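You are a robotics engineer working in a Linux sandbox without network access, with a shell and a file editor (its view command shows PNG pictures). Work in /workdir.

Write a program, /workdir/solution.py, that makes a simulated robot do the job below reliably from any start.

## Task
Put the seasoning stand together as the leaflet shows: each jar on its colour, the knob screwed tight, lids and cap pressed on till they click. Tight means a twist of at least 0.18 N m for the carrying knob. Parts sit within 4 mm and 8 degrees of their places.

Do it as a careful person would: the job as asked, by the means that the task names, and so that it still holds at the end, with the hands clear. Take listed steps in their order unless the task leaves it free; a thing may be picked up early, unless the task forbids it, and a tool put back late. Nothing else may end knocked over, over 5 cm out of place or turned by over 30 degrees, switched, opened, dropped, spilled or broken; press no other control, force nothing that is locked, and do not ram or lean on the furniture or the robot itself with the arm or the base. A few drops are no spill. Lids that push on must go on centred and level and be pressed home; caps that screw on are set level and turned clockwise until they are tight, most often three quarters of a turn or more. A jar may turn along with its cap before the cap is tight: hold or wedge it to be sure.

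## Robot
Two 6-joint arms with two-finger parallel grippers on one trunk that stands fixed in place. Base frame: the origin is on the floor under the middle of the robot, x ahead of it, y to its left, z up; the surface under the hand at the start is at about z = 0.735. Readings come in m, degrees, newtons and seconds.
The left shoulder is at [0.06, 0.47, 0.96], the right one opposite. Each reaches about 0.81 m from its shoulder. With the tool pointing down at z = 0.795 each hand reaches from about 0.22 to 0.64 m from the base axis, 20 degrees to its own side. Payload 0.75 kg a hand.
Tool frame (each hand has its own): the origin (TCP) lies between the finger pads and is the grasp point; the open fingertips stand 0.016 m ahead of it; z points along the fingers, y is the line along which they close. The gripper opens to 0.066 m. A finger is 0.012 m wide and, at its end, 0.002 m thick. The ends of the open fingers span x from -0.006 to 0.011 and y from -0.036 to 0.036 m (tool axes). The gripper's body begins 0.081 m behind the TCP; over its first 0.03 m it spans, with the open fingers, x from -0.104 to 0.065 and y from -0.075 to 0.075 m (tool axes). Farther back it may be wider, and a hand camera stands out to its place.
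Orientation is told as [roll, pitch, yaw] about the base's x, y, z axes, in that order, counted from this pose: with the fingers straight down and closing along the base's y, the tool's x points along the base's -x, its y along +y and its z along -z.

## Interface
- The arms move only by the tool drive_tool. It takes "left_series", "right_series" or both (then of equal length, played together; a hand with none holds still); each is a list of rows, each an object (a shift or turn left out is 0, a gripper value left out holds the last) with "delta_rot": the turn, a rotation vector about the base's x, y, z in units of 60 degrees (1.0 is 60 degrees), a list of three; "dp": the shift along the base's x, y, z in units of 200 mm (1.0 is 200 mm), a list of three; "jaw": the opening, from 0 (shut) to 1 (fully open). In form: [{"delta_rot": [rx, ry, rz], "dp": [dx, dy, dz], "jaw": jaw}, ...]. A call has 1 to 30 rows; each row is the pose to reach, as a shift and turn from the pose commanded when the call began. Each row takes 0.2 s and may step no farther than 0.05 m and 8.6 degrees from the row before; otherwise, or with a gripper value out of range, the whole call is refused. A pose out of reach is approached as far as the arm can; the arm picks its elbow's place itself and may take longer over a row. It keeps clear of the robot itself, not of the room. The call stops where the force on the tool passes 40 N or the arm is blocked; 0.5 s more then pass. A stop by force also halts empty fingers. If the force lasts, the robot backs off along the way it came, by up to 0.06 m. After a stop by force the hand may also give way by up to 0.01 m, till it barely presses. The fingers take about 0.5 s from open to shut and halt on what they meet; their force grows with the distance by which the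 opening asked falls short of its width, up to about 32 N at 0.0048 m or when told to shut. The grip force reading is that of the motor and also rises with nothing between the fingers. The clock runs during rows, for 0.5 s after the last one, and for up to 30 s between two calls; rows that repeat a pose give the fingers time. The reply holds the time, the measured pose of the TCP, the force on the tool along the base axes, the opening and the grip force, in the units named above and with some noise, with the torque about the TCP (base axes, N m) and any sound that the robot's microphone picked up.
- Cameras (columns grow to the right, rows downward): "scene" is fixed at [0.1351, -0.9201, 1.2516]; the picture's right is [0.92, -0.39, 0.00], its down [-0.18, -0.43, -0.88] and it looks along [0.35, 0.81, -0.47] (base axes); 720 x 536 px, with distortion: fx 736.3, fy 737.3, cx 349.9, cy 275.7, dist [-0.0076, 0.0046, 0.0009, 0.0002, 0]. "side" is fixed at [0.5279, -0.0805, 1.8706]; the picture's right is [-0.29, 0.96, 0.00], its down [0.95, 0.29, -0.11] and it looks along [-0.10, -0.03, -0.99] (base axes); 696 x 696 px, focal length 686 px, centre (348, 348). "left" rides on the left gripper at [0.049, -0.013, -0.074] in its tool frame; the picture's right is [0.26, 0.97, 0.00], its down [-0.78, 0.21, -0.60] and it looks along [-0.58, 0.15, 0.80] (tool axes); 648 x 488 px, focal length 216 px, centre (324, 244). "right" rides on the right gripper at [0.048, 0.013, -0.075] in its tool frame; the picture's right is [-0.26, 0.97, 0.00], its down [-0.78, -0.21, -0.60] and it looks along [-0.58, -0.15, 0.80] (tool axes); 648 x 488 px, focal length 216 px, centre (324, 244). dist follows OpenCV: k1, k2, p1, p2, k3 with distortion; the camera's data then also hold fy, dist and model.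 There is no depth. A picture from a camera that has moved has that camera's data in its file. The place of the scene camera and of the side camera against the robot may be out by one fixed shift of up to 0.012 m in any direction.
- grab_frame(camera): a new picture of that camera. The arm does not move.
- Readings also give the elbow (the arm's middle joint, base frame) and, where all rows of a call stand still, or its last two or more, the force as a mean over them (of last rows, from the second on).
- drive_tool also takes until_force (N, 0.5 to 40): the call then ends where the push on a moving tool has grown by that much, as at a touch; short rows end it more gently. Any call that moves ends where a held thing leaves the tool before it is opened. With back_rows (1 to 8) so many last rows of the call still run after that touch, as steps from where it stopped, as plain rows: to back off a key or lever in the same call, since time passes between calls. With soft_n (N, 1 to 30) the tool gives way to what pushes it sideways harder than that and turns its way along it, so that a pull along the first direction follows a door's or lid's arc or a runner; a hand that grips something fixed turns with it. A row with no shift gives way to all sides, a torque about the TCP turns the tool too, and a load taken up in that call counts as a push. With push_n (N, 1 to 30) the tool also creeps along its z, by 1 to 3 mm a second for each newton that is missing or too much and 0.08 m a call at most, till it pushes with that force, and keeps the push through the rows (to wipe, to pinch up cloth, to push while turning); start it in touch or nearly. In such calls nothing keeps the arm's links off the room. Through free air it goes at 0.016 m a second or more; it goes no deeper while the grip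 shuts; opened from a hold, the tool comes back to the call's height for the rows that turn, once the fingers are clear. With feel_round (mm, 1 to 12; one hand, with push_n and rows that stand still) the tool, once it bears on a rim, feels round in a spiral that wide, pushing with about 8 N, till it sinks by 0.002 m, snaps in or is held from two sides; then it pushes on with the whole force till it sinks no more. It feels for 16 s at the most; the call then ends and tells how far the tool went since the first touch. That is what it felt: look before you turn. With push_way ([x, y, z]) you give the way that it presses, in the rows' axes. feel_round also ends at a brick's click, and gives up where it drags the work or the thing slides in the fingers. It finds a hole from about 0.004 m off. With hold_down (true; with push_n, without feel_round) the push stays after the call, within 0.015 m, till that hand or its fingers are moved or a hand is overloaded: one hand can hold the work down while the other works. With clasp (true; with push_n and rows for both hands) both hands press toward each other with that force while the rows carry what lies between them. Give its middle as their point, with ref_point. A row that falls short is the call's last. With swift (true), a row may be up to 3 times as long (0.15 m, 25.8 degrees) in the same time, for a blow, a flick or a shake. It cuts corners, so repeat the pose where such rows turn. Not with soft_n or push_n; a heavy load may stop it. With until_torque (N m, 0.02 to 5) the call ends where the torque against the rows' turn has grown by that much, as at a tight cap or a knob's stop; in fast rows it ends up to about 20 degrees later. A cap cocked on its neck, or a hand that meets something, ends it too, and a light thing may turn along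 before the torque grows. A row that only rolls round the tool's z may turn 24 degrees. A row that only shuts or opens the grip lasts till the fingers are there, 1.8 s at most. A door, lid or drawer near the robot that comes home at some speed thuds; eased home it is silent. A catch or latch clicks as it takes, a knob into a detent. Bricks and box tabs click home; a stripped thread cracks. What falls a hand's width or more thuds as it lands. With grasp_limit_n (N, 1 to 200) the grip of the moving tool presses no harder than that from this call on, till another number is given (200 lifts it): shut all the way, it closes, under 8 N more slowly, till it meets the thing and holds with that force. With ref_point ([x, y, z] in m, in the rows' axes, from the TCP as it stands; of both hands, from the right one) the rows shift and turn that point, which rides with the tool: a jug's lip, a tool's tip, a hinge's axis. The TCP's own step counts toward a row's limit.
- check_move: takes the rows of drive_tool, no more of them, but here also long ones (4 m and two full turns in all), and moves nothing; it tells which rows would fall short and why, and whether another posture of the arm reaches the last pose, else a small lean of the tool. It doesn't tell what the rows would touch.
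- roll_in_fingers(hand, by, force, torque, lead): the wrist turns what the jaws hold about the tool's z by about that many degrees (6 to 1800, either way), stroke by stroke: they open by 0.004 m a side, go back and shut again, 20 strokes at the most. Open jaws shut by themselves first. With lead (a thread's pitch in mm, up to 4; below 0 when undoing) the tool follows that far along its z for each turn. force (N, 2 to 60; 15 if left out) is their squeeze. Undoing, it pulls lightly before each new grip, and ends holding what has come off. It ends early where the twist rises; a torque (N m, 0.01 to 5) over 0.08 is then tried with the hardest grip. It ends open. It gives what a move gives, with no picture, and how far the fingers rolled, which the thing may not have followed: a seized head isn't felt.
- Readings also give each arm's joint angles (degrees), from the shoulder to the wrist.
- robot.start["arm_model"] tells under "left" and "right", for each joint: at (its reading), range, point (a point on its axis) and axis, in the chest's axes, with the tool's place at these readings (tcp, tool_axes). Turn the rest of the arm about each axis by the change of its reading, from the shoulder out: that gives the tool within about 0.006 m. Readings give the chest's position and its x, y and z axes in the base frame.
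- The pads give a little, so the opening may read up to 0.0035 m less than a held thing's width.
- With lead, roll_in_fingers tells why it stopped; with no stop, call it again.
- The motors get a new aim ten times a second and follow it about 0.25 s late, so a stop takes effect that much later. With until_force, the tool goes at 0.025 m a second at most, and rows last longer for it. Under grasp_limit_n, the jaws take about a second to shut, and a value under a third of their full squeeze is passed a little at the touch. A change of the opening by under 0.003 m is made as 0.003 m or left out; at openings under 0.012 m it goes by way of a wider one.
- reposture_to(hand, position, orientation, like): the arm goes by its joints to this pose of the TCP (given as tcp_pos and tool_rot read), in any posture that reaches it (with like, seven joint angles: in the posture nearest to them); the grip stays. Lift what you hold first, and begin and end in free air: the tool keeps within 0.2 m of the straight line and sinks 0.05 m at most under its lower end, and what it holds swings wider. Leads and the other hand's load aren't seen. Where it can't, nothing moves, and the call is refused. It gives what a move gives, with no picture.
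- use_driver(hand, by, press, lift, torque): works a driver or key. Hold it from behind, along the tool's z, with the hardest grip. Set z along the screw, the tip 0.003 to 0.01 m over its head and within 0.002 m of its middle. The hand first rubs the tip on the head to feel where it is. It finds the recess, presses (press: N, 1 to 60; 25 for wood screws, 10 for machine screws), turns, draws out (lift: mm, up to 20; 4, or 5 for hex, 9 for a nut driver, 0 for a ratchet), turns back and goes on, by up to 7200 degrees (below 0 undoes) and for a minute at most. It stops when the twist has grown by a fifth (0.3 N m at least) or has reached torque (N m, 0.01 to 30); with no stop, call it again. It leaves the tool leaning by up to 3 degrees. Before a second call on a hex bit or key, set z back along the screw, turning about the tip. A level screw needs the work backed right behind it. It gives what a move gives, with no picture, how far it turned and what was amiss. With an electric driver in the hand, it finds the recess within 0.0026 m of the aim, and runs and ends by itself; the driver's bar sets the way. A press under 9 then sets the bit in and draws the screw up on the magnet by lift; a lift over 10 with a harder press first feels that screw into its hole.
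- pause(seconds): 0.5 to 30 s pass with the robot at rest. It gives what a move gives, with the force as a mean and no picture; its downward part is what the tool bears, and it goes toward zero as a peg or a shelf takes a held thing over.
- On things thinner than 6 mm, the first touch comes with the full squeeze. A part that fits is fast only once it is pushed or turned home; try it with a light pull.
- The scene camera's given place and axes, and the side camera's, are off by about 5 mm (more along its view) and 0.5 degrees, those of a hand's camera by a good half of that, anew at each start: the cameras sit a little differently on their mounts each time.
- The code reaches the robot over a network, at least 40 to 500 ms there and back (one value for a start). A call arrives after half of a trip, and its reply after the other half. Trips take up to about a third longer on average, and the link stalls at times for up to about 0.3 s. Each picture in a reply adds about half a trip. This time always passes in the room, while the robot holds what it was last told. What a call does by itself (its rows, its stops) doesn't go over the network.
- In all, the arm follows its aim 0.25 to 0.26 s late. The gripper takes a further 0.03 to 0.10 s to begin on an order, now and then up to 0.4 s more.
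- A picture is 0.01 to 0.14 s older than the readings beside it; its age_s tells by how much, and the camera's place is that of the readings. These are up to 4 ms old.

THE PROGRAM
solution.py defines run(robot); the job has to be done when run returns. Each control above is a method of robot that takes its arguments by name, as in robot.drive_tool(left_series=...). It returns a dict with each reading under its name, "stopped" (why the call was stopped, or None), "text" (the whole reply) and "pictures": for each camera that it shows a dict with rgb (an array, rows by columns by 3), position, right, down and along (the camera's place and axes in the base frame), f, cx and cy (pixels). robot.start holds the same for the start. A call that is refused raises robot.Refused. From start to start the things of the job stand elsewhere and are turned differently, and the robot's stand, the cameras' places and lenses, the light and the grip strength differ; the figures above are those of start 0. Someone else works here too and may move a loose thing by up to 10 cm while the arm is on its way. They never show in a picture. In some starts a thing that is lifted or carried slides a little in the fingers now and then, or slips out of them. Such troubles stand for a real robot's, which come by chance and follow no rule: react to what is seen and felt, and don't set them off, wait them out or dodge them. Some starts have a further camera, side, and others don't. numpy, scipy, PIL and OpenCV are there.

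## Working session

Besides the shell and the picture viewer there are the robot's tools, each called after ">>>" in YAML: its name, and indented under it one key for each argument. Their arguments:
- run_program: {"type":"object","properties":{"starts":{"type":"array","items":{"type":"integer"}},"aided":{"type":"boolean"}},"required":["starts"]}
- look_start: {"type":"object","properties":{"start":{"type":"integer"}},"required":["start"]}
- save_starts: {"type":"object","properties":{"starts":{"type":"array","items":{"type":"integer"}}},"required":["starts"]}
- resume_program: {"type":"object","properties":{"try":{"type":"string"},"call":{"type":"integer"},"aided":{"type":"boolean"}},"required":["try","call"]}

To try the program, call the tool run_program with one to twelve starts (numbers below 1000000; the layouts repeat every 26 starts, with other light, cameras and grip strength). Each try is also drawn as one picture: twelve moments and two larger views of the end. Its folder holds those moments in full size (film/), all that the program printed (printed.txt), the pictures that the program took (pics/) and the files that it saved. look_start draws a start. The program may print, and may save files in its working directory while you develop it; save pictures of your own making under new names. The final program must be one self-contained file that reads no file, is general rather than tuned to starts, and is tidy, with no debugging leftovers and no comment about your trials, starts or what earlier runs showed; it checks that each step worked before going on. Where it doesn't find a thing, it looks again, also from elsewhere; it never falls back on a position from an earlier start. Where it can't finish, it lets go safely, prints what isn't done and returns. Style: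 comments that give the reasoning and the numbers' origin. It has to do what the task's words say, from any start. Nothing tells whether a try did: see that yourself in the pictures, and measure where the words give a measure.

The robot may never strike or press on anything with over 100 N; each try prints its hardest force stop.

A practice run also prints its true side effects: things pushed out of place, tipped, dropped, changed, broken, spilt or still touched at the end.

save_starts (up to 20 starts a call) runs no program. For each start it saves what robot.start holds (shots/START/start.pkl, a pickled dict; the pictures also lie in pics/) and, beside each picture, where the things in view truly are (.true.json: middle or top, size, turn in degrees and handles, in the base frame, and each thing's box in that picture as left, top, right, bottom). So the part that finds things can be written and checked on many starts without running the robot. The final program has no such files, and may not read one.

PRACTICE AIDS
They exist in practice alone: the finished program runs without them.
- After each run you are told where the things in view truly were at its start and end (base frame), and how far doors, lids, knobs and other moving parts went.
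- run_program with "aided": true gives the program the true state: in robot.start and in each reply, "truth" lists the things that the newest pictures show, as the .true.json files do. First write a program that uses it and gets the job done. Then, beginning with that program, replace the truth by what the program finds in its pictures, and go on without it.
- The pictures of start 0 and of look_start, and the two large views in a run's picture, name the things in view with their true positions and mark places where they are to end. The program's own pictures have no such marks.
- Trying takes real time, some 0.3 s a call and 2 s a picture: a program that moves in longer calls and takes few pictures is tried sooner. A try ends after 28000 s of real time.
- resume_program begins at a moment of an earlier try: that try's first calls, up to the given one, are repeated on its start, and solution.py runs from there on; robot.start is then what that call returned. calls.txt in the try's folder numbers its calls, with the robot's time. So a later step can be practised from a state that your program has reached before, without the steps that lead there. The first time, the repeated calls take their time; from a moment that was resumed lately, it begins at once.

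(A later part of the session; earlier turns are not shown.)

```bash
cd /workdir && cat src/e_world.py src/f_plan.py
```

```text
# ---------------------------------------------------------------- what the robot knows

class Thing:
    """A part. Its pose is told in the base frame, or in the tool frame while a hand holds it."""

    def __init__(self, name, kind, slot):
        self.name, self.kind, self.slot = name, kind, slot
        self.place, self.holder, self.mouths = None, None, ()
        self.fast, self.alarms = False, 0  # clicked home or screwed tight; how often it seemed to have been moved

    @property
    def pose(self):
        return self.holder.true_pose() @ self.place if self.holder else self.place

    @property
    def middle(self):
        return apply(self.pose, self.kind.middle)

    def seen(self):
        pose = self.pose
        return [(shape, pose) for shape in self.kind.seen]


class World:
    """One Kalman filter over both arms' errors and every part's pose, fed by the hand cameras.

    A part's error is a shift of its middle and a turn, along its own axes.
    """

    def __init__(self, robot):
        self.robot, self.rng = robot, np.random.default_rng(0)
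        self.arms = [Arm(robot, side) for side in ("left", "right")]
        self.left, self.right = self.arms
        size = len(Arm.DOUBT)
        self.left.slot, self.right.slot = np.arange(size), np.arange(size) + size
        self.cov, self.things = np.diag(np.tile(Arm.DOUBT ** 2, 2)), []
        self.bench, self.base, self.plate = self.add("bench", BENCH), self.add("base", BASE), self.add("plate", PLATE)
        self.stand = [self.base]  # what has been put together so far
        for arm in self.arms:
            self.seat_camera(arm, View(robot.start["pictures"][arm.side]))

    def add(self, name, kind):
        self.things.append(Thing(name, kind, np.arange(6) + len(self.cov)))
        self.cov = np.pad(self.cov, (0, 6))
        return self.things[-1]

    def other(self, arm):
        return self.left if arm is self.right else self.right

    def known(self):
        return [thing for thing in self.things if thing.place is not None]

    def seat_camera(self, arm, view):
        """The camera sits a few mm off its given place on the hand; the fingers in its picture tell where."""
        view.pose = arm.given_mount = inverse(forward(arm.side, arm.q)) @ view.pose
        fingers = [(finger_edges(arm.width), np.eye(4))]
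        for shifts in (3.5 * MM, 1 * MM):
            found = fit(view, fingers, [], spread(shifts, 0.2 * DEG), view.eye, self.rng)
            view.pose = inverse(found.motion) @ view.pose
        arm.mount = view.pose

    def tie(self, thing, rates):
        """Let a part's error be this mix of all errors, told about its middle along the base's axes."""
        rows = np.kron(np.eye(2), thing.pose[:3, :3]).T @ rates
        self.cov[thing.slot] = rows @ self.cov
        self.cov[:, thing.slot] = self.cov @ rows.T

    def put(self, thing, pose, cov, on=None):
        """Start afresh with a pose, known against the bench or another part to within cov."""
        thing.holder, thing.place = None, pose
        self.tie(thing, self.rates(on or self.bench, thing.middle))
        self.doubt(thing, cov)

    def hand_over(self, thing, pose, arm):
        """From now on a part rides with an arm."""
        rates = self.rates(thing, thing.middle)
        rates[:, arm.slot] -= arm.true_rates(thing.middle)
        thing.holder, thing.place = arm, inverse(arm.true_pose()) @ pose
        self.tie(thing, rates)

    def doubt(self, thing, cov):
        axes = np.kron(np.eye(2), thing.pose[:3, :3])
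        self.cov[np.ix_(thing.slot, thing.slot)] += axes.T @ cov @ axes

    def jostle(self, amount, angle=None):
        """The base lies loose on the mat: a touch may have slid or turned it, with all that is on it."""
        common = np.zeros((len(self.cov), 6))
        for thing in self.stand:
            common[thing.slot] = np.linalg.inv(self.rates(thing, self.base.middle)[:, thing.slot])
        self.cov += common @ spread([amount, amount, 0], [0, 0, angle or amount / 0.1]) @ common.T

    def loosen(self, thing, amount):
        """Allow for a part having moved by about so much, in the ways that it can."""
        if thing.holder:  # it swings most easily about the line along which the fingers close
            tool = thing.holder.true_pose()
            rates = carry(apply(tool, GRIP_POINT), thing.middle)
            cov = spread([amount, amount / 3, amount], np.array([1, 3, 1]) * DEG * amount / MM, tool[:3, :3])
            self.doubt(thing, rates @ cov @ rates.T)
        elif thing is self.base:
            self.jostle(amount)
        elif thing is self.plate:
            self.doubt(thing, spread(np.array([1, 1, 0.3]) * amount, np.array([0.1, 0.1, 0.5]) * DEG * amount / MM))
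        else:
            self.doubt(thing, spread(amount, 1.3 * DEG * amount / MM))

    def rates(self, thing, pivot):
        """How the errors shift and turn a part about a pivot."""
        rates = np.zeros((6, len(self.cov)))
        rates[:, thing.slot] = carry(thing.middle, pivot) @ np.kron(np.eye(2), thing.pose[:3, :3])
        if thing.holder:
            rates[:, thing.holder.slot] = thing.holder.true_rates(pivot)
        return rates

    def update(self, rates, weight, pull):
        """Take in a measurement of rates @ errors, given as its weight and its weighted value."""
        link = self.cov @ rates.T
        damp = np.linalg.inv(np.eye(len(weight)) + weight @ rates @ link)
        step = link @ damp @ pull
        self.cov = self.cov - link @ damp @ weight @ link.T
        self.cov = (self.cov + self.cov.T) / 2
        for arm in self.arms:
            arm.errors = arm.errors + step[arm.slot]
        for thing in self.known():
            thing.place = thing.place @ nudge(step[thing.slot], thing.kind.middle)

    def age(self, arm):
        """The part of the joints' errors that goes with the posture fades as the arm moves on."""
        kept = np.exp(-0.5 * (np.linalg.norm(arm.q - arm.looked_from) / (20 * DEG)) ** 2) * 0.99
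        local = arm.slot[Arm.LOCAL]
        self.cov[local] *= kept
        self.cov[:, local] *= kept
        self.cov[local, local] += (1 - kept ** 2) * Arm.DOUBT[Arm.LOCAL] ** 2
        arm.errors[Arm.LOCAL] *= kept
        arm.looked_from = arm.q

    def picture(self, arm):
        view = View(self.robot.grab_frame(camera=arm.side)["pictures"][arm.side])
        arm.refine(view.pose @ inverse(arm.given_mount), 0.02 * DEG)
        self.age(arm)
        view.arm, view.pose = arm, arm.true_pose() @ arm.mount
        view.fingers = [(hull, inverse(arm.mount)) for hull in finger_hulls(arm.width)]
        return view

    def covers(self, view, thing):
        """The camera's own fingers and the other parts, as far as they may stand in front of a part."""
        found = view.covers()
        way = thing.middle - view.eye
        for other in self.known():
            to = other.middle - view.eye
            aside = np.linalg.norm(to - way * np.clip(to @ way / (way @ way), 0, 1))
            if other is not thing and aside < other.kind.reach + thing.kind.reach:
                found += other.seen()
        return found

    def against(self, view, thing, pivot):
        """How the errors move a part against a camera."""
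        rates = self.rates(thing, pivot)
        rates[:, view.arm.slot] -= view.arm.true_rates(pivot)
        return rates

    def accept(self, view, found, rates, floor):
        """Take in a fit; however many edges it rests on, it counts as no surer than floor."""
        soften = np.linalg.inv(np.eye(6) + found.weight @ floor)
        self.update(rates, soften @ found.weight, soften @ found.pull)
        view.pose = view.arm.true_pose() @ view.arm.mount

    def measure(self, view, thing, bold=True):
        """Fit a part's edges in a picture and, if half of them are there, take the fit in.

        It may have slid, been pushed or been moved. So wider fits are tried too, and win if they are clearly better.
        """
        pivot = view.eye if thing is self.bench else thing.middle
        rates, covers = self.against(view, thing, pivot), self.covers(view, thing)
        floor = spread(0.15 * MM, 0.08 * DEG if thing.kind in (BENCH, BASE, PLATE) else 0.3 * DEG)
        before, options = self.cov, []
        for amount, price in ((0, 0), (2 * MM, 0.06), (6 * MM, 0.13)):
            self.cov = before.copy()
            self.loosen(thing, amount)
            found = fit(view, thing.seen(), covers, 1.5 * rates @ self.cov @ rates.T + floor, pivot, self.rng)
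            options.append((found.share - price, amount, found, self.cov))
            if not bold or found.count < 25 or max(options)[0] > 0.8 - 2 * price:
                break
        worth, amount, found, cov = max(options)
        self.cov = cov if worth >= 0.5 else before
        if worth >= 0.5:
            self.accept(view, found, rates, floor)
        return found._replace(share=worth)

    def find_camera(self, view, marks):
        """A camera that may be degrees off would lock on to wrong edges of a single thing: fit all the marks as one."""
        rates, floor = self.against(view, self.bench, view.eye), spread(2 * MM, 0.4 * DEG)
        cov = 1.5 * rates @ self.cov @ rates.T
        if np.trace(cov[3:, 3:]) < (1.5 * DEG) ** 2:
            return True
        solids = [solid for thing in marks for solid in thing.seen()]
        found = max((fit(view, solids, view.covers(), cov + floor, view.eye, self.rng) for _ in range(8)),
                    key=lambda found: found.share)
        if found.share > 0.65:
            self.accept(view, found, rates, floor)
        return found.share > 0.65

    def look(self, arm, *things):
        """Take a picture, place the camera by the big flat things, and measure these parts. Gives the picture."""
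        view = self.picture(arm)
        marks = [thing for thing in (self.base, self.plate, self.bench) if not thing.holder]
        view.placed = self.find_camera(view, marks)
        view.fits = {thing: self.measure(view, thing, thing in things)
                     for thing in dict.fromkeys([*(marks if view.placed else ()), *things])}
        return view


# ---------------------------------------------------------------- keeping clear and choosing grips

FAR = 30 * MM  # clearances are told up to this
OVER_ALL = MAT_TOP + 100 * MM  # higher than any loose part, wherever someone may have put it


def distance_to(kind, pose, points):
    """How far points are from a part."""
    local, found = apply(inverse(pose), points), np.full(len(points), 1.0)
    for shape, (low, high) in zip(kind.solid, kind.boxes):
        near = np.flatnonzero(((local > low - 2 * FAR) & (local < high + 2 * FAR)).all(1))
        if len(near):
            found[near] = np.minimum(found[near], shape.distance(local[near]))
    return found


def clearance(world, poses, balls, skip=()):
    """For each of a stack of poses, how far the balls that ride with it stay from the table and the parts."""
    points = apply(poses, balls[:, :3])
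    flat = points.reshape(-1, 3)
    found = flat[:, 2] - TABLE_TOP
    low, high = flat.min(0) - 2 * FAR, flat.max(0) + 2 * FAR
    for thing in world.known():
        middle = thing.middle
        if thing not in skip and np.linalg.norm(middle - middle.clip(low, high)) < thing.kind.reach:
            found = np.minimum(found, distance_to(thing.kind, thing.pose, flat))
    return np.minimum((found.reshape(points.shape[:-1]) - balls[:, 3]).min(-1), FAR)


def load_balls(thing, place):
    points = apply(place, thing.kind.skin)
    return np.c_[points, np.zeros(len(points))]


def timed(side, corners, pace=30 * MM):
    """Rows along straight stretches between postures, starting and ending gently."""
    fine = np.vstack([np.linspace(a, b, 25)[:-1] for a, b in zip(corners, corners[1:])] + [corners[-1]])
    poses = forward(side, fine)
    turns = Rotation.from_matrix(poses[1:, :3, :3] @ np.swapaxes(poses[:-1, :3, :3], 1, 2)).magnitude()
    # A row may turn by 8.6 degrees; 6.5 leaves room for the lead that friction takes.
    steps = np.maximum(np.linalg.norm(np.diff(poses[:, :3, 3], axis=0), axis=1) / pace, turns / (6.5 * DEG))
    run = np.r_[0, np.cumsum(steps + 1e-9)]
    count = int(np.ceil(run[-1] + 1.2))
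    speeds = np.minimum(np.minimum(np.arange(count), np.arange(count)[::-1]) * 0.6 + 0.4, 1)
    marks = np.cumsum(speeds) / speeds.sum() * run[-1]
    return np.array([np.interp(marks, run, joint) for joint in fine.T]).T


def raised(arm, q, height):
    """A posture swung up about the shoulder till the tool is at that height; it never runs out of reach."""
    q = q.copy()
    for _ in range(3):
        position = arm.true_pose(q)[:3, 3]
        swung = max(height - position[2], 0) / np.linalg.norm((position - SHOULDERS[arm.side])[:2])
        q[1] -= swung
        q[4] = min(q[4] + swung * np.cos(q[3]), HIGHEST[4])
    return q


def route(world, arm, goal):
    """The corners of the lowest way to a posture that keeps the hand and its load clear of everything."""
    balls = hand_balls(max(arm.width, arm.opening))
    if arm.held:
        balls = np.vstack([balls, load_balls(arm.held, arm.held.place)])
    ends = arm.true_pose(np.array([arm.q, goal]))
    tight, options, lowest = clearance(world, ends, balls, [arm.held]), [], ends[:, 2, 3].min()
    if np.linalg.norm(ends[0, :2, 3] - ends[1, :2, 3]) > 60 * MM:
        lowest = max(lowest, OVER_ALL + (ends[:, None, 2, 3] - apply(ends, balls[:, :3])[..., 2] + balls[:, 3]).max())
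    for rise in np.array([0, 15, 40, 70, 100, 140, 180]) * MM:
        corners = [arm.q, *(raised(arm, q, lowest + rise) for q in (arm.q, goal)), goal]
        poses = arm.true_pose(timed(arm.side, corners, 12 * MM))
        # The arm trails its aim by up to 15 mm on the way; near the ends it is slow and may come nearer.
        wanted = np.minimum(20 * MM, (tight + 0.25 * np.linalg.norm(poses[:, None, :3, 3] - ends[:, :3, 3], axis=2)).min(1))
        short = (wanted - clearance(world, poses, balls, [arm.held])).max()
        if short < 1.5 * MM:
            return corners
        options.append((short, rise, corners))
    return min(options, key=lambda option: option[:2])[2]


def travel(world, arm, pose):
    """Go to a true pose through free air."""
    return arm.follow(timed(arm.side, route(world, arm, arm.joints_for(pose))))


def glide(arm, *corners, pace=8 * MM, **options):
    """Go through true poses in straight lines."""
    poses = [arm.true_pose()]
    for corner in corners:
        start, step = poses[-1], difference(corner, poses[-1])
        count = int(max(np.linalg.norm(step[:3]) / pace, np.linalg.norm(step[3:]) / (4 * DEG))) + 1
        poses += [nudge(step * k / count, start[:3, 3]) @ start for k in range(1, count + 1)]
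    return arm.follow(arm.joints_for(np.array(poses[1:])), **options)


def miss_at(arm, pose, point):
    """How a point of the tool frame, and the tool's axes, are off from where a true pose would have them."""
    now = arm.true_pose()
    return np.r_[apply(pose, point) - apply(now, point), difference(pose, now)[3:]]


def inch(arm, pose, point, within, pace=6 * MM, **options):
    """One small move that brings a point of the tool frame to its place, as near as friction lets it.

    The three big joints move in jumps, so they stay put where the wrist can make up for them.
    """
    scale, now = np.r_[np.ones(3) * within, [1.0 * DEG] * 3], arm.true_pose()
    miss = miss_at(arm, pose, point) / scale
    rates = carry(now[:3, 3], apply(now, point)) @ jacobian(arm.side, arm.q) / scale[:, None]
    choices = []
    for used in itertools.product((0, 1), repeat=3):
        free = np.r_[used, 1, 1, 1]
        step = np.linalg.lstsq(rates * free, miss, rcond=1e-6)[0] * free
        if (np.abs(step) >= LEAST_STEP * free)[:3].all():
            choices.append((((miss - rates @ step) ** 2).sum() + ((rates * LANDING * free) ** 2).sum(), used, step))
    step = min(choices)[2]
    count = int(max(np.linalg.norm(miss[:3] * scale[:3]) / pace, np.abs(step).max() / (3 * DEG))) + 1
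    return arm.follow([arm.q + step * k / count for k in range(1, count + 1)], **options)


def settle(arm, pose, point=GRIP_POINT, within=1.2 * MM, tries=6, **options):
    """Creep up on a pose till a point of the tool frame is within so much (x, y, z) of its place."""
    for left in range(tries, -1, -1):
        miss = miss_at(arm, pose, point)
        if (np.abs(miss[:3]) < within).all() and np.linalg.norm(miss[3:]) < 1.6 * DEG:
            return True
        if not left or inch(arm, pose, point, within, **options):
            return False
```

```bash
cd /workdir && cat src/g_grip.py src/h_hand.py
```

```text
# ---------------------------------------------------------------- choosing grips
# Neither arm reaches everything, and parts may lie on their side. So a part may have to be set down
# on the way, and taken again differently or by the other hand.

# The tool's pose in the part's frame, the width between the fingers, and what speaks against it.
Grip = namedtuple("Grip", "pose width cost")
SPINS = frame(rot_z(np.arange(24) * 15 * DEG))
HOVER = 10 * MM
NO_WAY = 100  # the cost of what can't be done; it grows on with how much is missing


class Mouth(namedtuple("Mouth", "on point play")):
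    """An opening on a thing that a part's foot has to find, and the play round the foot in it (mm)."""

    @property
    def place(self):
        return apply(self.on.pose, np.array(self.point) * MM)


class Spot:
    """A pose on another thing, the mouths that a part's foot passes on its way there, and how far it may fall."""

    def __init__(self, on, offset, mouths=(), fall=0.0):
        self.on, self.offset, self.mouths, self.fall = on, offset, mouths, fall

    @property
    def seat(self):
        return self.on.pose @ self.offset

    @property
    def pose(self):
        return shift(0, 0, self.fall) @ self.seat

    @property
    def lift(self):
        """How far the part has to rise to be free."""
        return max([mouth.place[2] - self.pose[2, 3] for mouth in self.mouths] + [15 * MM]) + HOVER

    def holds(self, thing):
        """Whether a part sits here, with a little to spare of the 4 mm and 8 degrees that are allowed."""
        seat = self.seat
        return (not thing.holder and angle_between(thing.pose[:3, 2], seat[:3, 2]) < 7 * DEG
                and np.linalg.norm(thing.pose[:3, 3] - seat[:3, 3]) < 3.8 * MM)


def stand_off(tools, share=1.0):
    """The way from a grip to where the hand is free: half of it back along the fingers, half straight up."""
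    return shift(0, 0, max(share - 0.5, 0) * 50 * MM) @ tools @ shift(0, 0, -min(share, 0.5) * 46 * MM)


def grips_of(kind, places, pitches=(*range(-70, -40, 4), *range(-35, 36, 7), *range(42, 71, 4))):
    """Grips at (point, bearing of the pitch, width, cost), at each pitch at which the hand clears the part."""
    found = []
    for point, bearing, width, cost in places:
        for pitch in pitches:
            pose = pointing(np.array(point) * MM, bearing * DEG, pitch * DEG) @ shift(*-GRIP_POINT)
            balls = hand_balls((width + 6) * MM)
            if all((distance_to(kind, np.eye(4), apply(stand_off(pose, share), balls[:, :3])) - balls[:, 3]).min() > 0.5 * MM
                   for share in (0, 0.75)):
                found.append(Grip(pose, width * MM, cost + (pitch / 90) ** 2))
    return found


def on_axis(*places):
    return [((0, 0, height), 0, width, cost) for height, width, cost in places]


GRIPS = {
    SPACER: grips_of(SPACER, on_axis((19, 22, 0))),
    KNOB: grips_of(KNOB, on_axis((79, 33.6, 0), (50, 15.6, 0.2)), range(-90, 91, 10)),
    JAR: grips_of(JAR, on_axis((58, 50, 0), (42, 50, 0.1), (65, 50, 0.3))),
    LID: grips_of(LID, on_axis((19.5, 14.2, 0))),
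    POT: grips_of(POT, on_axis((55, 25.5, 0), (66, 22.7, 0.3))),
    CAP: grips_of(CAP, on_axis((12.5, 30, 0))),
    SPOON: grips_of(SPOON, [((0, 0, 61), bearing, 12, 0) for bearing in range(0, 360, 15)], range(-27, 64, 9)),
    # The plate is taken between a jar's hole and its end: from that far out it can be turned finely on the stud.
    PLATE: grips_of(PLATE, [((x, y, 4), bearing, 42.5, 0) for x in (-35, 35) for y in (-103.7, 103.7)
                            for bearing in (0, 180)], range(-45, 46, 5)),
}


def spins_of(kind):
    return SPINS[:1] if kind in (PLATE, SPOON) else SPINS


def squared(kind, pose):
    """A round part's pose, spun about its axis so that one of its grips closes level."""
    if kind in (PLATE, SPOON):
        return pose
    axis = pose[:3, 2]
    across = unit(np.cross(axis, UP if abs(axis[2]) < 0.995 else [1, 0, 0]))
    return frame(np.array([np.cross(across, axis), across, axis]).T, pose[:3, 3])


def posture_costs(arm, tools, lift):
    """What speaks against the arm taking each pose, lifting from it and backing off."""
    q = arm.joints_for(np.stack([tools, shift(0, 0, lift) @ tools, stand_off(tools, 0.5)]))
    room, bend = leeway(q).min(0), (q[..., 2] - CRANK).min(0).clip(DEG)
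    tilt = np.arccos(-tools[..., 2, 2].clip(-1, 1))
    # A nearly straight elbow or wrist magnifies the motors' tremor.
    cost = ((tilt / (60 * DEG)) ** 2 + (22 * DEG / bend) ** 2 + (9 * DEG / q[..., 4].min(0).clip(DEG)) ** 2
            + 0.3 * (q[0, ..., 5] / (90 * DEG)) ** 2 + 0.3 * (q[0, ..., 3] / (45 * DEG)) ** 2
            + 1.5 * np.exp(-room.clip(0) / (4 * DEG)))
    return np.where(room > 0, cost, NO_WAY - 10 * room / DEG)


def crowding(world, thing, tools, width, spot):
    """What the neighbours have against each tool pose, and the opening that suits it best."""
    stations = np.stack([stand_off(tools, share) for share in (0, 0.25, 0.5, 1)], 1)
    lifted = frame(pos=np.outer([0.4, 1], [0, 0, spot.lift])) @ tools[:, None]
    loaded = clearance(world, lifted, hand_balls(width), [thing]).min(1)
    costs, openings = [], np.minimum(width + np.array([16, 9]) * MM, FULLY_OPEN)
    for opening, narrow in zip(openings, (0, 0.25)):
        room = np.minimum(clearance(world, stations, hand_balls(opening), [thing]).min(1), loaded)
        costs.append(np.where(room > 1 * MM, narrow + (4.5 * MM / room.clip(1 * MM)) ** 2, NO_WAY - 10 * room / MM))
    return np.min(costs, 0), openings[np.argmin(costs, 0)]


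def best_hold(world, thing, arm, grip, spot):
    """The cost of a grip at a spot, with the tool's pose in the part's frame and the opening."""
    poses = spins_of(thing.kind) @ grip.pose
    costs = posture_costs(arm, spot.pose @ poses, spot.lift)
    order, best = np.argsort(costs), (np.inf, poses[0], FULLY_OPEN)
    for batch in (order[:3], order[3:9], order[9:]):
        if len(batch) and costs[batch[0]] < best[0] - 0.2:
            more, openings = crowding(world, thing, spot.pose @ poses[batch], grip.width, spot)
            k = np.argmin(costs[batch] + more)
            best = min(best, (costs[batch[k]] + more[k], poses[batch[k]], openings[k]), key=lambda hold: hold[0])
    return best


def plan_move(world, thing, goal, barred=()):
    """The cheapest chain of up to three moves to the goal; grips that have failed count as dearer.

    Gives the first move (arm, grip, opening, where to) and the chain's cost. The neighbours are costly to
    check, so that is done only for the chain that seems best, till the best is one that has been checked.
    """
    choices = [(arm, grip) for arm in world.arms for grip in GRIPS[thing.kind]]
    tools = spins_of(thing.kind) @ np.array([grip.pose for grip in GRIPS[thing.kind]])[:, None]
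    own = np.array([grip.cost + 1.5 + 3 * barred.count((arm, id(grip))) for arm, grip in choices])
    spots, holds = [Spot(thing, inverse(thing.pose) @ squared(thing.kind, thing.pose), thing.mouths), goal], {}
    costs = np.zeros((0, len(choices)))
    for lap in range(2):
        costs = np.vstack([costs] + [np.concatenate([posture_costs(arm, spot.pose @ tools, spot.lift).min(1)
                                                     for arm in world.arms]) for spot in spots[len(costs):]])
        while True:
            edges = (costs[:, None] + costs[None] + own).min(2)
            np.fill_diagonal(edges, 0)
            chains = edges[0][:, None] + edges + edges[:, 1]
            a, b = np.unravel_index(chains.argmin(), chains.shape)
            chain = list(dict.fromkeys([0, a, b, 1]))
            moves = [(i, j, np.argmin(costs[i] + costs[j] + own)) for i, j in zip(chain, chain[1:])]
            unchecked = [(k, g) for i, j, g in moves for k in (i, j) if (k, g) not in holds]
            if not unchecked or chains[a, b] > 0.8 * NO_WAY:
                break
            for k, g in unchecked:
                holds[k, g] = best_hold(world, thing, *choices[g], spots[k])
                costs[k, g] = holds[k, g][0]
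        if chains[a, b] < 4.5 or lap:
            break
        spots += free_holes(world, thing) if thing.kind is SPOON else parking_spots(world, thing)
    if chains[a, b] > 0.8 * NO_WAY:
        return Move(*[None] * 5, NO_WAY)
    (_, j, g), (arm, grip) = moves[0], choices[moves[0][2]]
    return Move(arm, grip, inverse(thing.pose) @ spots[0].pose @ holds[0, g][1], holds[0, g][2], spots[j], chains[a, b])


Move = namedtuple("Move", "arm grip tool opening to cost")


def stand_hole(world, at, plays):
    """A place in the stand: through the plate, into the base."""
    return Spot(world.base, shift(*np.r_[at, FLOOR] * MM),
                (Mouth(world.plate, (*at, 5), plays[0]), Mouth(world.base, (*at, BASE_TOP), plays[1])), 3 * MM)


def collar(world, at):
    return Spot(world.bench, shift(*np.r_[at, 0] * MM), (Mouth(world.bench, (*at, 15.5), 1.0),), 3 * MM)


def free_holes(world, thing):
    """A spoon can't stand by itself; it is handed on by way of an empty hole or collar."""
    spots = [stand_hole(world, at, (1.6, 0.7)) for at in SPOON_HOLES] + [collar(world, at) for at in COLLARS]
    return [spot for spot in spots if min(np.linalg.norm((other.pose - spot.pose)[:2, 3]) for other in world.known()) > 20 * MM]


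def parking_spots(world, thing):
    """Free places on the bare table between the robot and the mat."""
    found = []
    ways = [np.eye(3)]
    if thing.pose[2, 2] < 0.5:
        ways += [rot_z(bearing * DEG) @ rot_y(np.arccos(thing.pose[2, 2])) for bearing in range(0, 360, 45)]
    for x, y, rot in itertools.product((0.29, 0.335), np.arange(-0.24, 0.25, 0.06), ways):
        points = apply(frame(rot), thing.kind.skin - thing.kind.middle)
        pose = frame(rot, [x, y, TABLE_TOP - points[:, 2].min()]) @ shift(*-thing.kind.middle)
        others = [other for other in world.known() if other is not thing]
        if min(distance_to(other.kind, other.pose, apply(pose, thing.kind.skin)).min() for other in others) > 20 * MM:
            found.append(Spot(world.bench, inverse(world.bench.pose) @ squared(thing.kind, pose)))
    return found


# ---------------------------------------------------------------- taking and setting down

class Missed(Exception):
    """Something didn't go as planned; the parts that it names have to be looked for again."""

    def __init__(self, why, *lost):
        super().__init__(why)
        self.lost = lost


def feel_load(arm):
    if arm.held and arm.width < max(arm.held_width - 7 * MM, arm.held_width / 2):
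        raise Missed(f"the {arm.held.name} slipped out of the fingers", arm.held)


def free_move(world, arm, pose):
    stopped = travel(world, arm, pose)
    feel_load(arm)
    if stopped and "reach" not in stopped:
        raise Missed(f"the {arm.side} hand met something on its way")


def rest(world, arm):
    """Out of the other hand's way, high over the arm's own end of the table."""
    pose = pointing([0.27, world.bench.pose[1, 3] + np.sign(SHOULDERS[arm.side][1]) * 0.38, 0.99], 0, 0)
    if np.linalg.norm(difference(pose, arm.true_pose())[:3]) > 30 * MM:
        free_move(world, arm, pose)


def check(world, arm, *things):
    """Look at parts, which have to be about where they are expected as far as they are in sight."""
    feel_load(arm)
    view = world.look(arm, *things)
    lost = [thing for thing in things if view.fits[thing].share < 0.5 and view.fits[thing].count >= 12]
    if lost:
        raise Missed(f"the {lost[0].name} isn't seen where it was", *lost)
    return view


def mind_neighbours(world, view, point):
    """Before the hand goes down among loose parts, see that they still stand where they stood."""
    moved = []
    for other in world.known()[3:]:
        if not (other in world.stand or other.holder or other in view.fits) and np.linalg.norm(other.middle - point) < 0.14:
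            world.loosen(other, 1 * MM)
            found = world.measure(view, other)
            if found.count > 25 and found.share < 0.35 and other.alarms < 2:
                other.alarms += 1
                moved.append(other)
    if moved:
        raise Missed(f"the {moved[0].name} has been moved", *moved)


def back_off(arm):
    glide(arm, *(stand_off(arm.true_pose(), share) for share in (0.5, 1)))


def take(world, thing, move):
    """Come up to a part along the fingers, looking on the way, grip it and lift it free."""
    arm = move.arm

    def tool(share=0.0):
        return stand_off(thing.pose @ move.tool, share)

    rest(world, world.other(arm))
    arm.opening = move.opening
    free_move(world, arm, tool(1))
    world.loosen(thing, 0.5 * MM)
    mind_neighbours(world, check(world, arm, thing), thing.middle)
    for share in (0.5, 0):
        glide(arm, tool(share))
        check(world, arm, thing)
    settle(arm, tool())
    lift = Spot(thing, np.eye(4), thing.mouths).lift
    arm.grip(0)
    if abs(arm.width - move.grip.width) > 6 * MM:
        arm.grip(move.opening)
        back_off(arm)
        raise Missed(f"the fingers didn't close on the {thing.name} as they should", thing)
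    # The fingers have pushed the part to their middle.
    pose = arm.true_pose()
    aside = apply(inverse(pose) @ tool(), GRIP_POINT)[1]
    world.hand_over(thing, frame(pos=-aside * pose[:3, 1]) @ thing.pose, arm)
    world.doubt(thing, spread(0.8 * MM, 1 * DEG))
    if thing in world.stand:
        world.stand.remove(thing)
    if any(mouth.on in world.stand for mouth in thing.mouths):
        world.jostle(1 * MM)
    arm.held, arm.held_width, arm.held_opening = thing, arm.width, move.opening
    arm.drive.weigh(0.6)
    glide(arm, shift(0, 0, lift) @ pose)
    world.loosen(thing, 1 * MM)
    check(world, arm, thing)
    thing.mouths = ()


class Carry:
    """A part in a hand on its way to a spot."""

    def __init__(self, world, thing, spot):
        self.world, self.thing, self.arm, self.spot = world, thing, thing.holder, spot
        grip = Grip(inverse(thing.place), self.arm.held_width + 1 * MM, 0)
        self.cost, hold, self.opening = best_hold(world, thing, self.arm, grip, spot)
        self.spin = hold @ thing.place

    def tool(self, foot):
        """The tool's pose that has the part square to its spot, with its foot at a point."""
        return frame((self.spot.pose @ self.spin)[:3, :3], foot) @ inverse(self.thing.place)

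    def look(self, shaken=0.15 * MM):
        world = self.world
        world.loosen(self.thing, shaken)
        others = [thing for thing in (world.base, self.spot.on) if thing in world.stand and self.spot.on in world.stand]
        if others:
            world.jostle(shaken / 2)
        if self.spot.on.kind in (JAR, POT):
            world.loosen(self.spot.on, shaken / 3)
        return check(world, self.arm, *others, self.thing)

    def move(self, foot, within, **options):
        inch(self.arm, self.tool(foot), self.thing.place[:3, 3], np.array([within, within, 1.5 * MM]), **options)
        feel_load(self.arm)

    def approach(self):
        free_move(self.world, self.arm, self.tool(self.spot.pose[:3, 3] + self.spot.lift * UP))
        mind_neighbours(self.world, self.look(1 * MM), self.spot.pose[:3, 3])

    def hover(self, mouth, aside):
        """Hold the foot just over a mouth, as nearly centred as the play calls for."""
        within = max(0.6, 0.55 * mouth.play) * MM
        for _ in range(3):
            settle(self.arm, self.tool(mouth.place + aside + 3 * MM * UP), self.thing.place[:3, 3],
                   np.array([within, within, 1.4 * MM]), tries=3)
            self.look()
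            if np.linalg.norm((self.thing.pose[:3, 3] - mouth.place - aside)[:2]) < within + 0.3 * MM:
                return

    def enter(self, mouth):
        """Bring the foot into a mouth. The arm is too coarse to be sure of that, so it pecks till it is in."""
        def depth():
            return mouth.place[2] - self.thing.pose[2, 3]

        first = mouth.place
        for attempt in range(14):
            aside = 0.1 * MM * attempt * rot_z(2.4 * attempt)[0]  # an ever wider spiral
            self.hover(mouth, aside)
            for deep in (4 * MM, 6.5 * MM):
                self.move(mouth.place + aside - deep * UP, 0.5 * MM, pace=2.5 * MM, touching=True)
                if not 0.5 * MM < depth() < 4 * MM:
                    break
            self.look(0.7 * MM)
            if depth() > 3 * MM:
                return
            glide(self.arm, self.tool(mouth.place + 3.5 * MM * UP), touching=True)
            if np.linalg.norm(mouth.place - first) > 10 * MM:
                break
        raise Missed(f"the {self.thing.name} doesn't go in")

    def lower(self):
        for _ in range(2):
            if self.thing.pose[2, 3] - self.spot.pose[2, 3] > 1 * MM:
                glide(self.arm, self.tool(self.spot.pose[:3, 3]), pace=6 * MM, touching=True)
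        feel_load(self.arm)

    def press(self):
        """Push straight down, ever harder, till it clicks. Gives whether it did."""
        arm, foot = self.arm, self.thing.place[:3, 3]
        q, clicks, start = arm.q, arm.clicks, self.thing.pose[:2, 3]
        for force in range(6, 35, 4):  # such fits take 5 to 25 N
            stopped = arm.push(q, foot, -force * UP)
            if stopped or arm.clicks > clicks or np.linalg.norm(self.thing.pose[:2, 3] - start) > 4 * MM:
                break
        arm.push(q, foot, 0 * UP)
        return arm.clicks > clicks

    def let_go(self):
        world, arm, thing, spot = self.world, self.arm, self.thing, self.spot
        pose = spot.seat @ self.spin
        if not spot.mouths:
            pose[:2, 3] = thing.pose[:2, 3]
        arm.grip(self.opening)
        arm.drive.weigh(0)
        world.put(thing, pose, spread(0.8 * MM, (0.5 if thing is world.plate else 1.2) * DEG), spot.on)
        arm.held, thing.mouths = None, spot.mouths
        if spot.on in world.stand:
            world.stand.append(thing)
            world.jostle(0.5 * MM)
        back_off(arm)
        check(world, arm, *[world.base][:thing in world.stand], thing)

    def set_down(self):
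        """Take the part to its spot and leave it there; one that goes on a jar or the pot is pressed home."""
        clicks = self.arm.clicks
        self.approach()
        for mouth in self.spot.mouths:
            self.enter(mouth)
        self.lower()
        if self.spot.on.kind in (JAR, POT):
            for _ in range(3):
                if self.arm.clicks > clicks or self.press():
                    break
                self.look(1 * MM)
                self.move(self.spot.pose[:3, 3], 0.5 * MM, touching=True)
            self.thing.fast = self.arm.clicks > clicks
        self.let_go()
```

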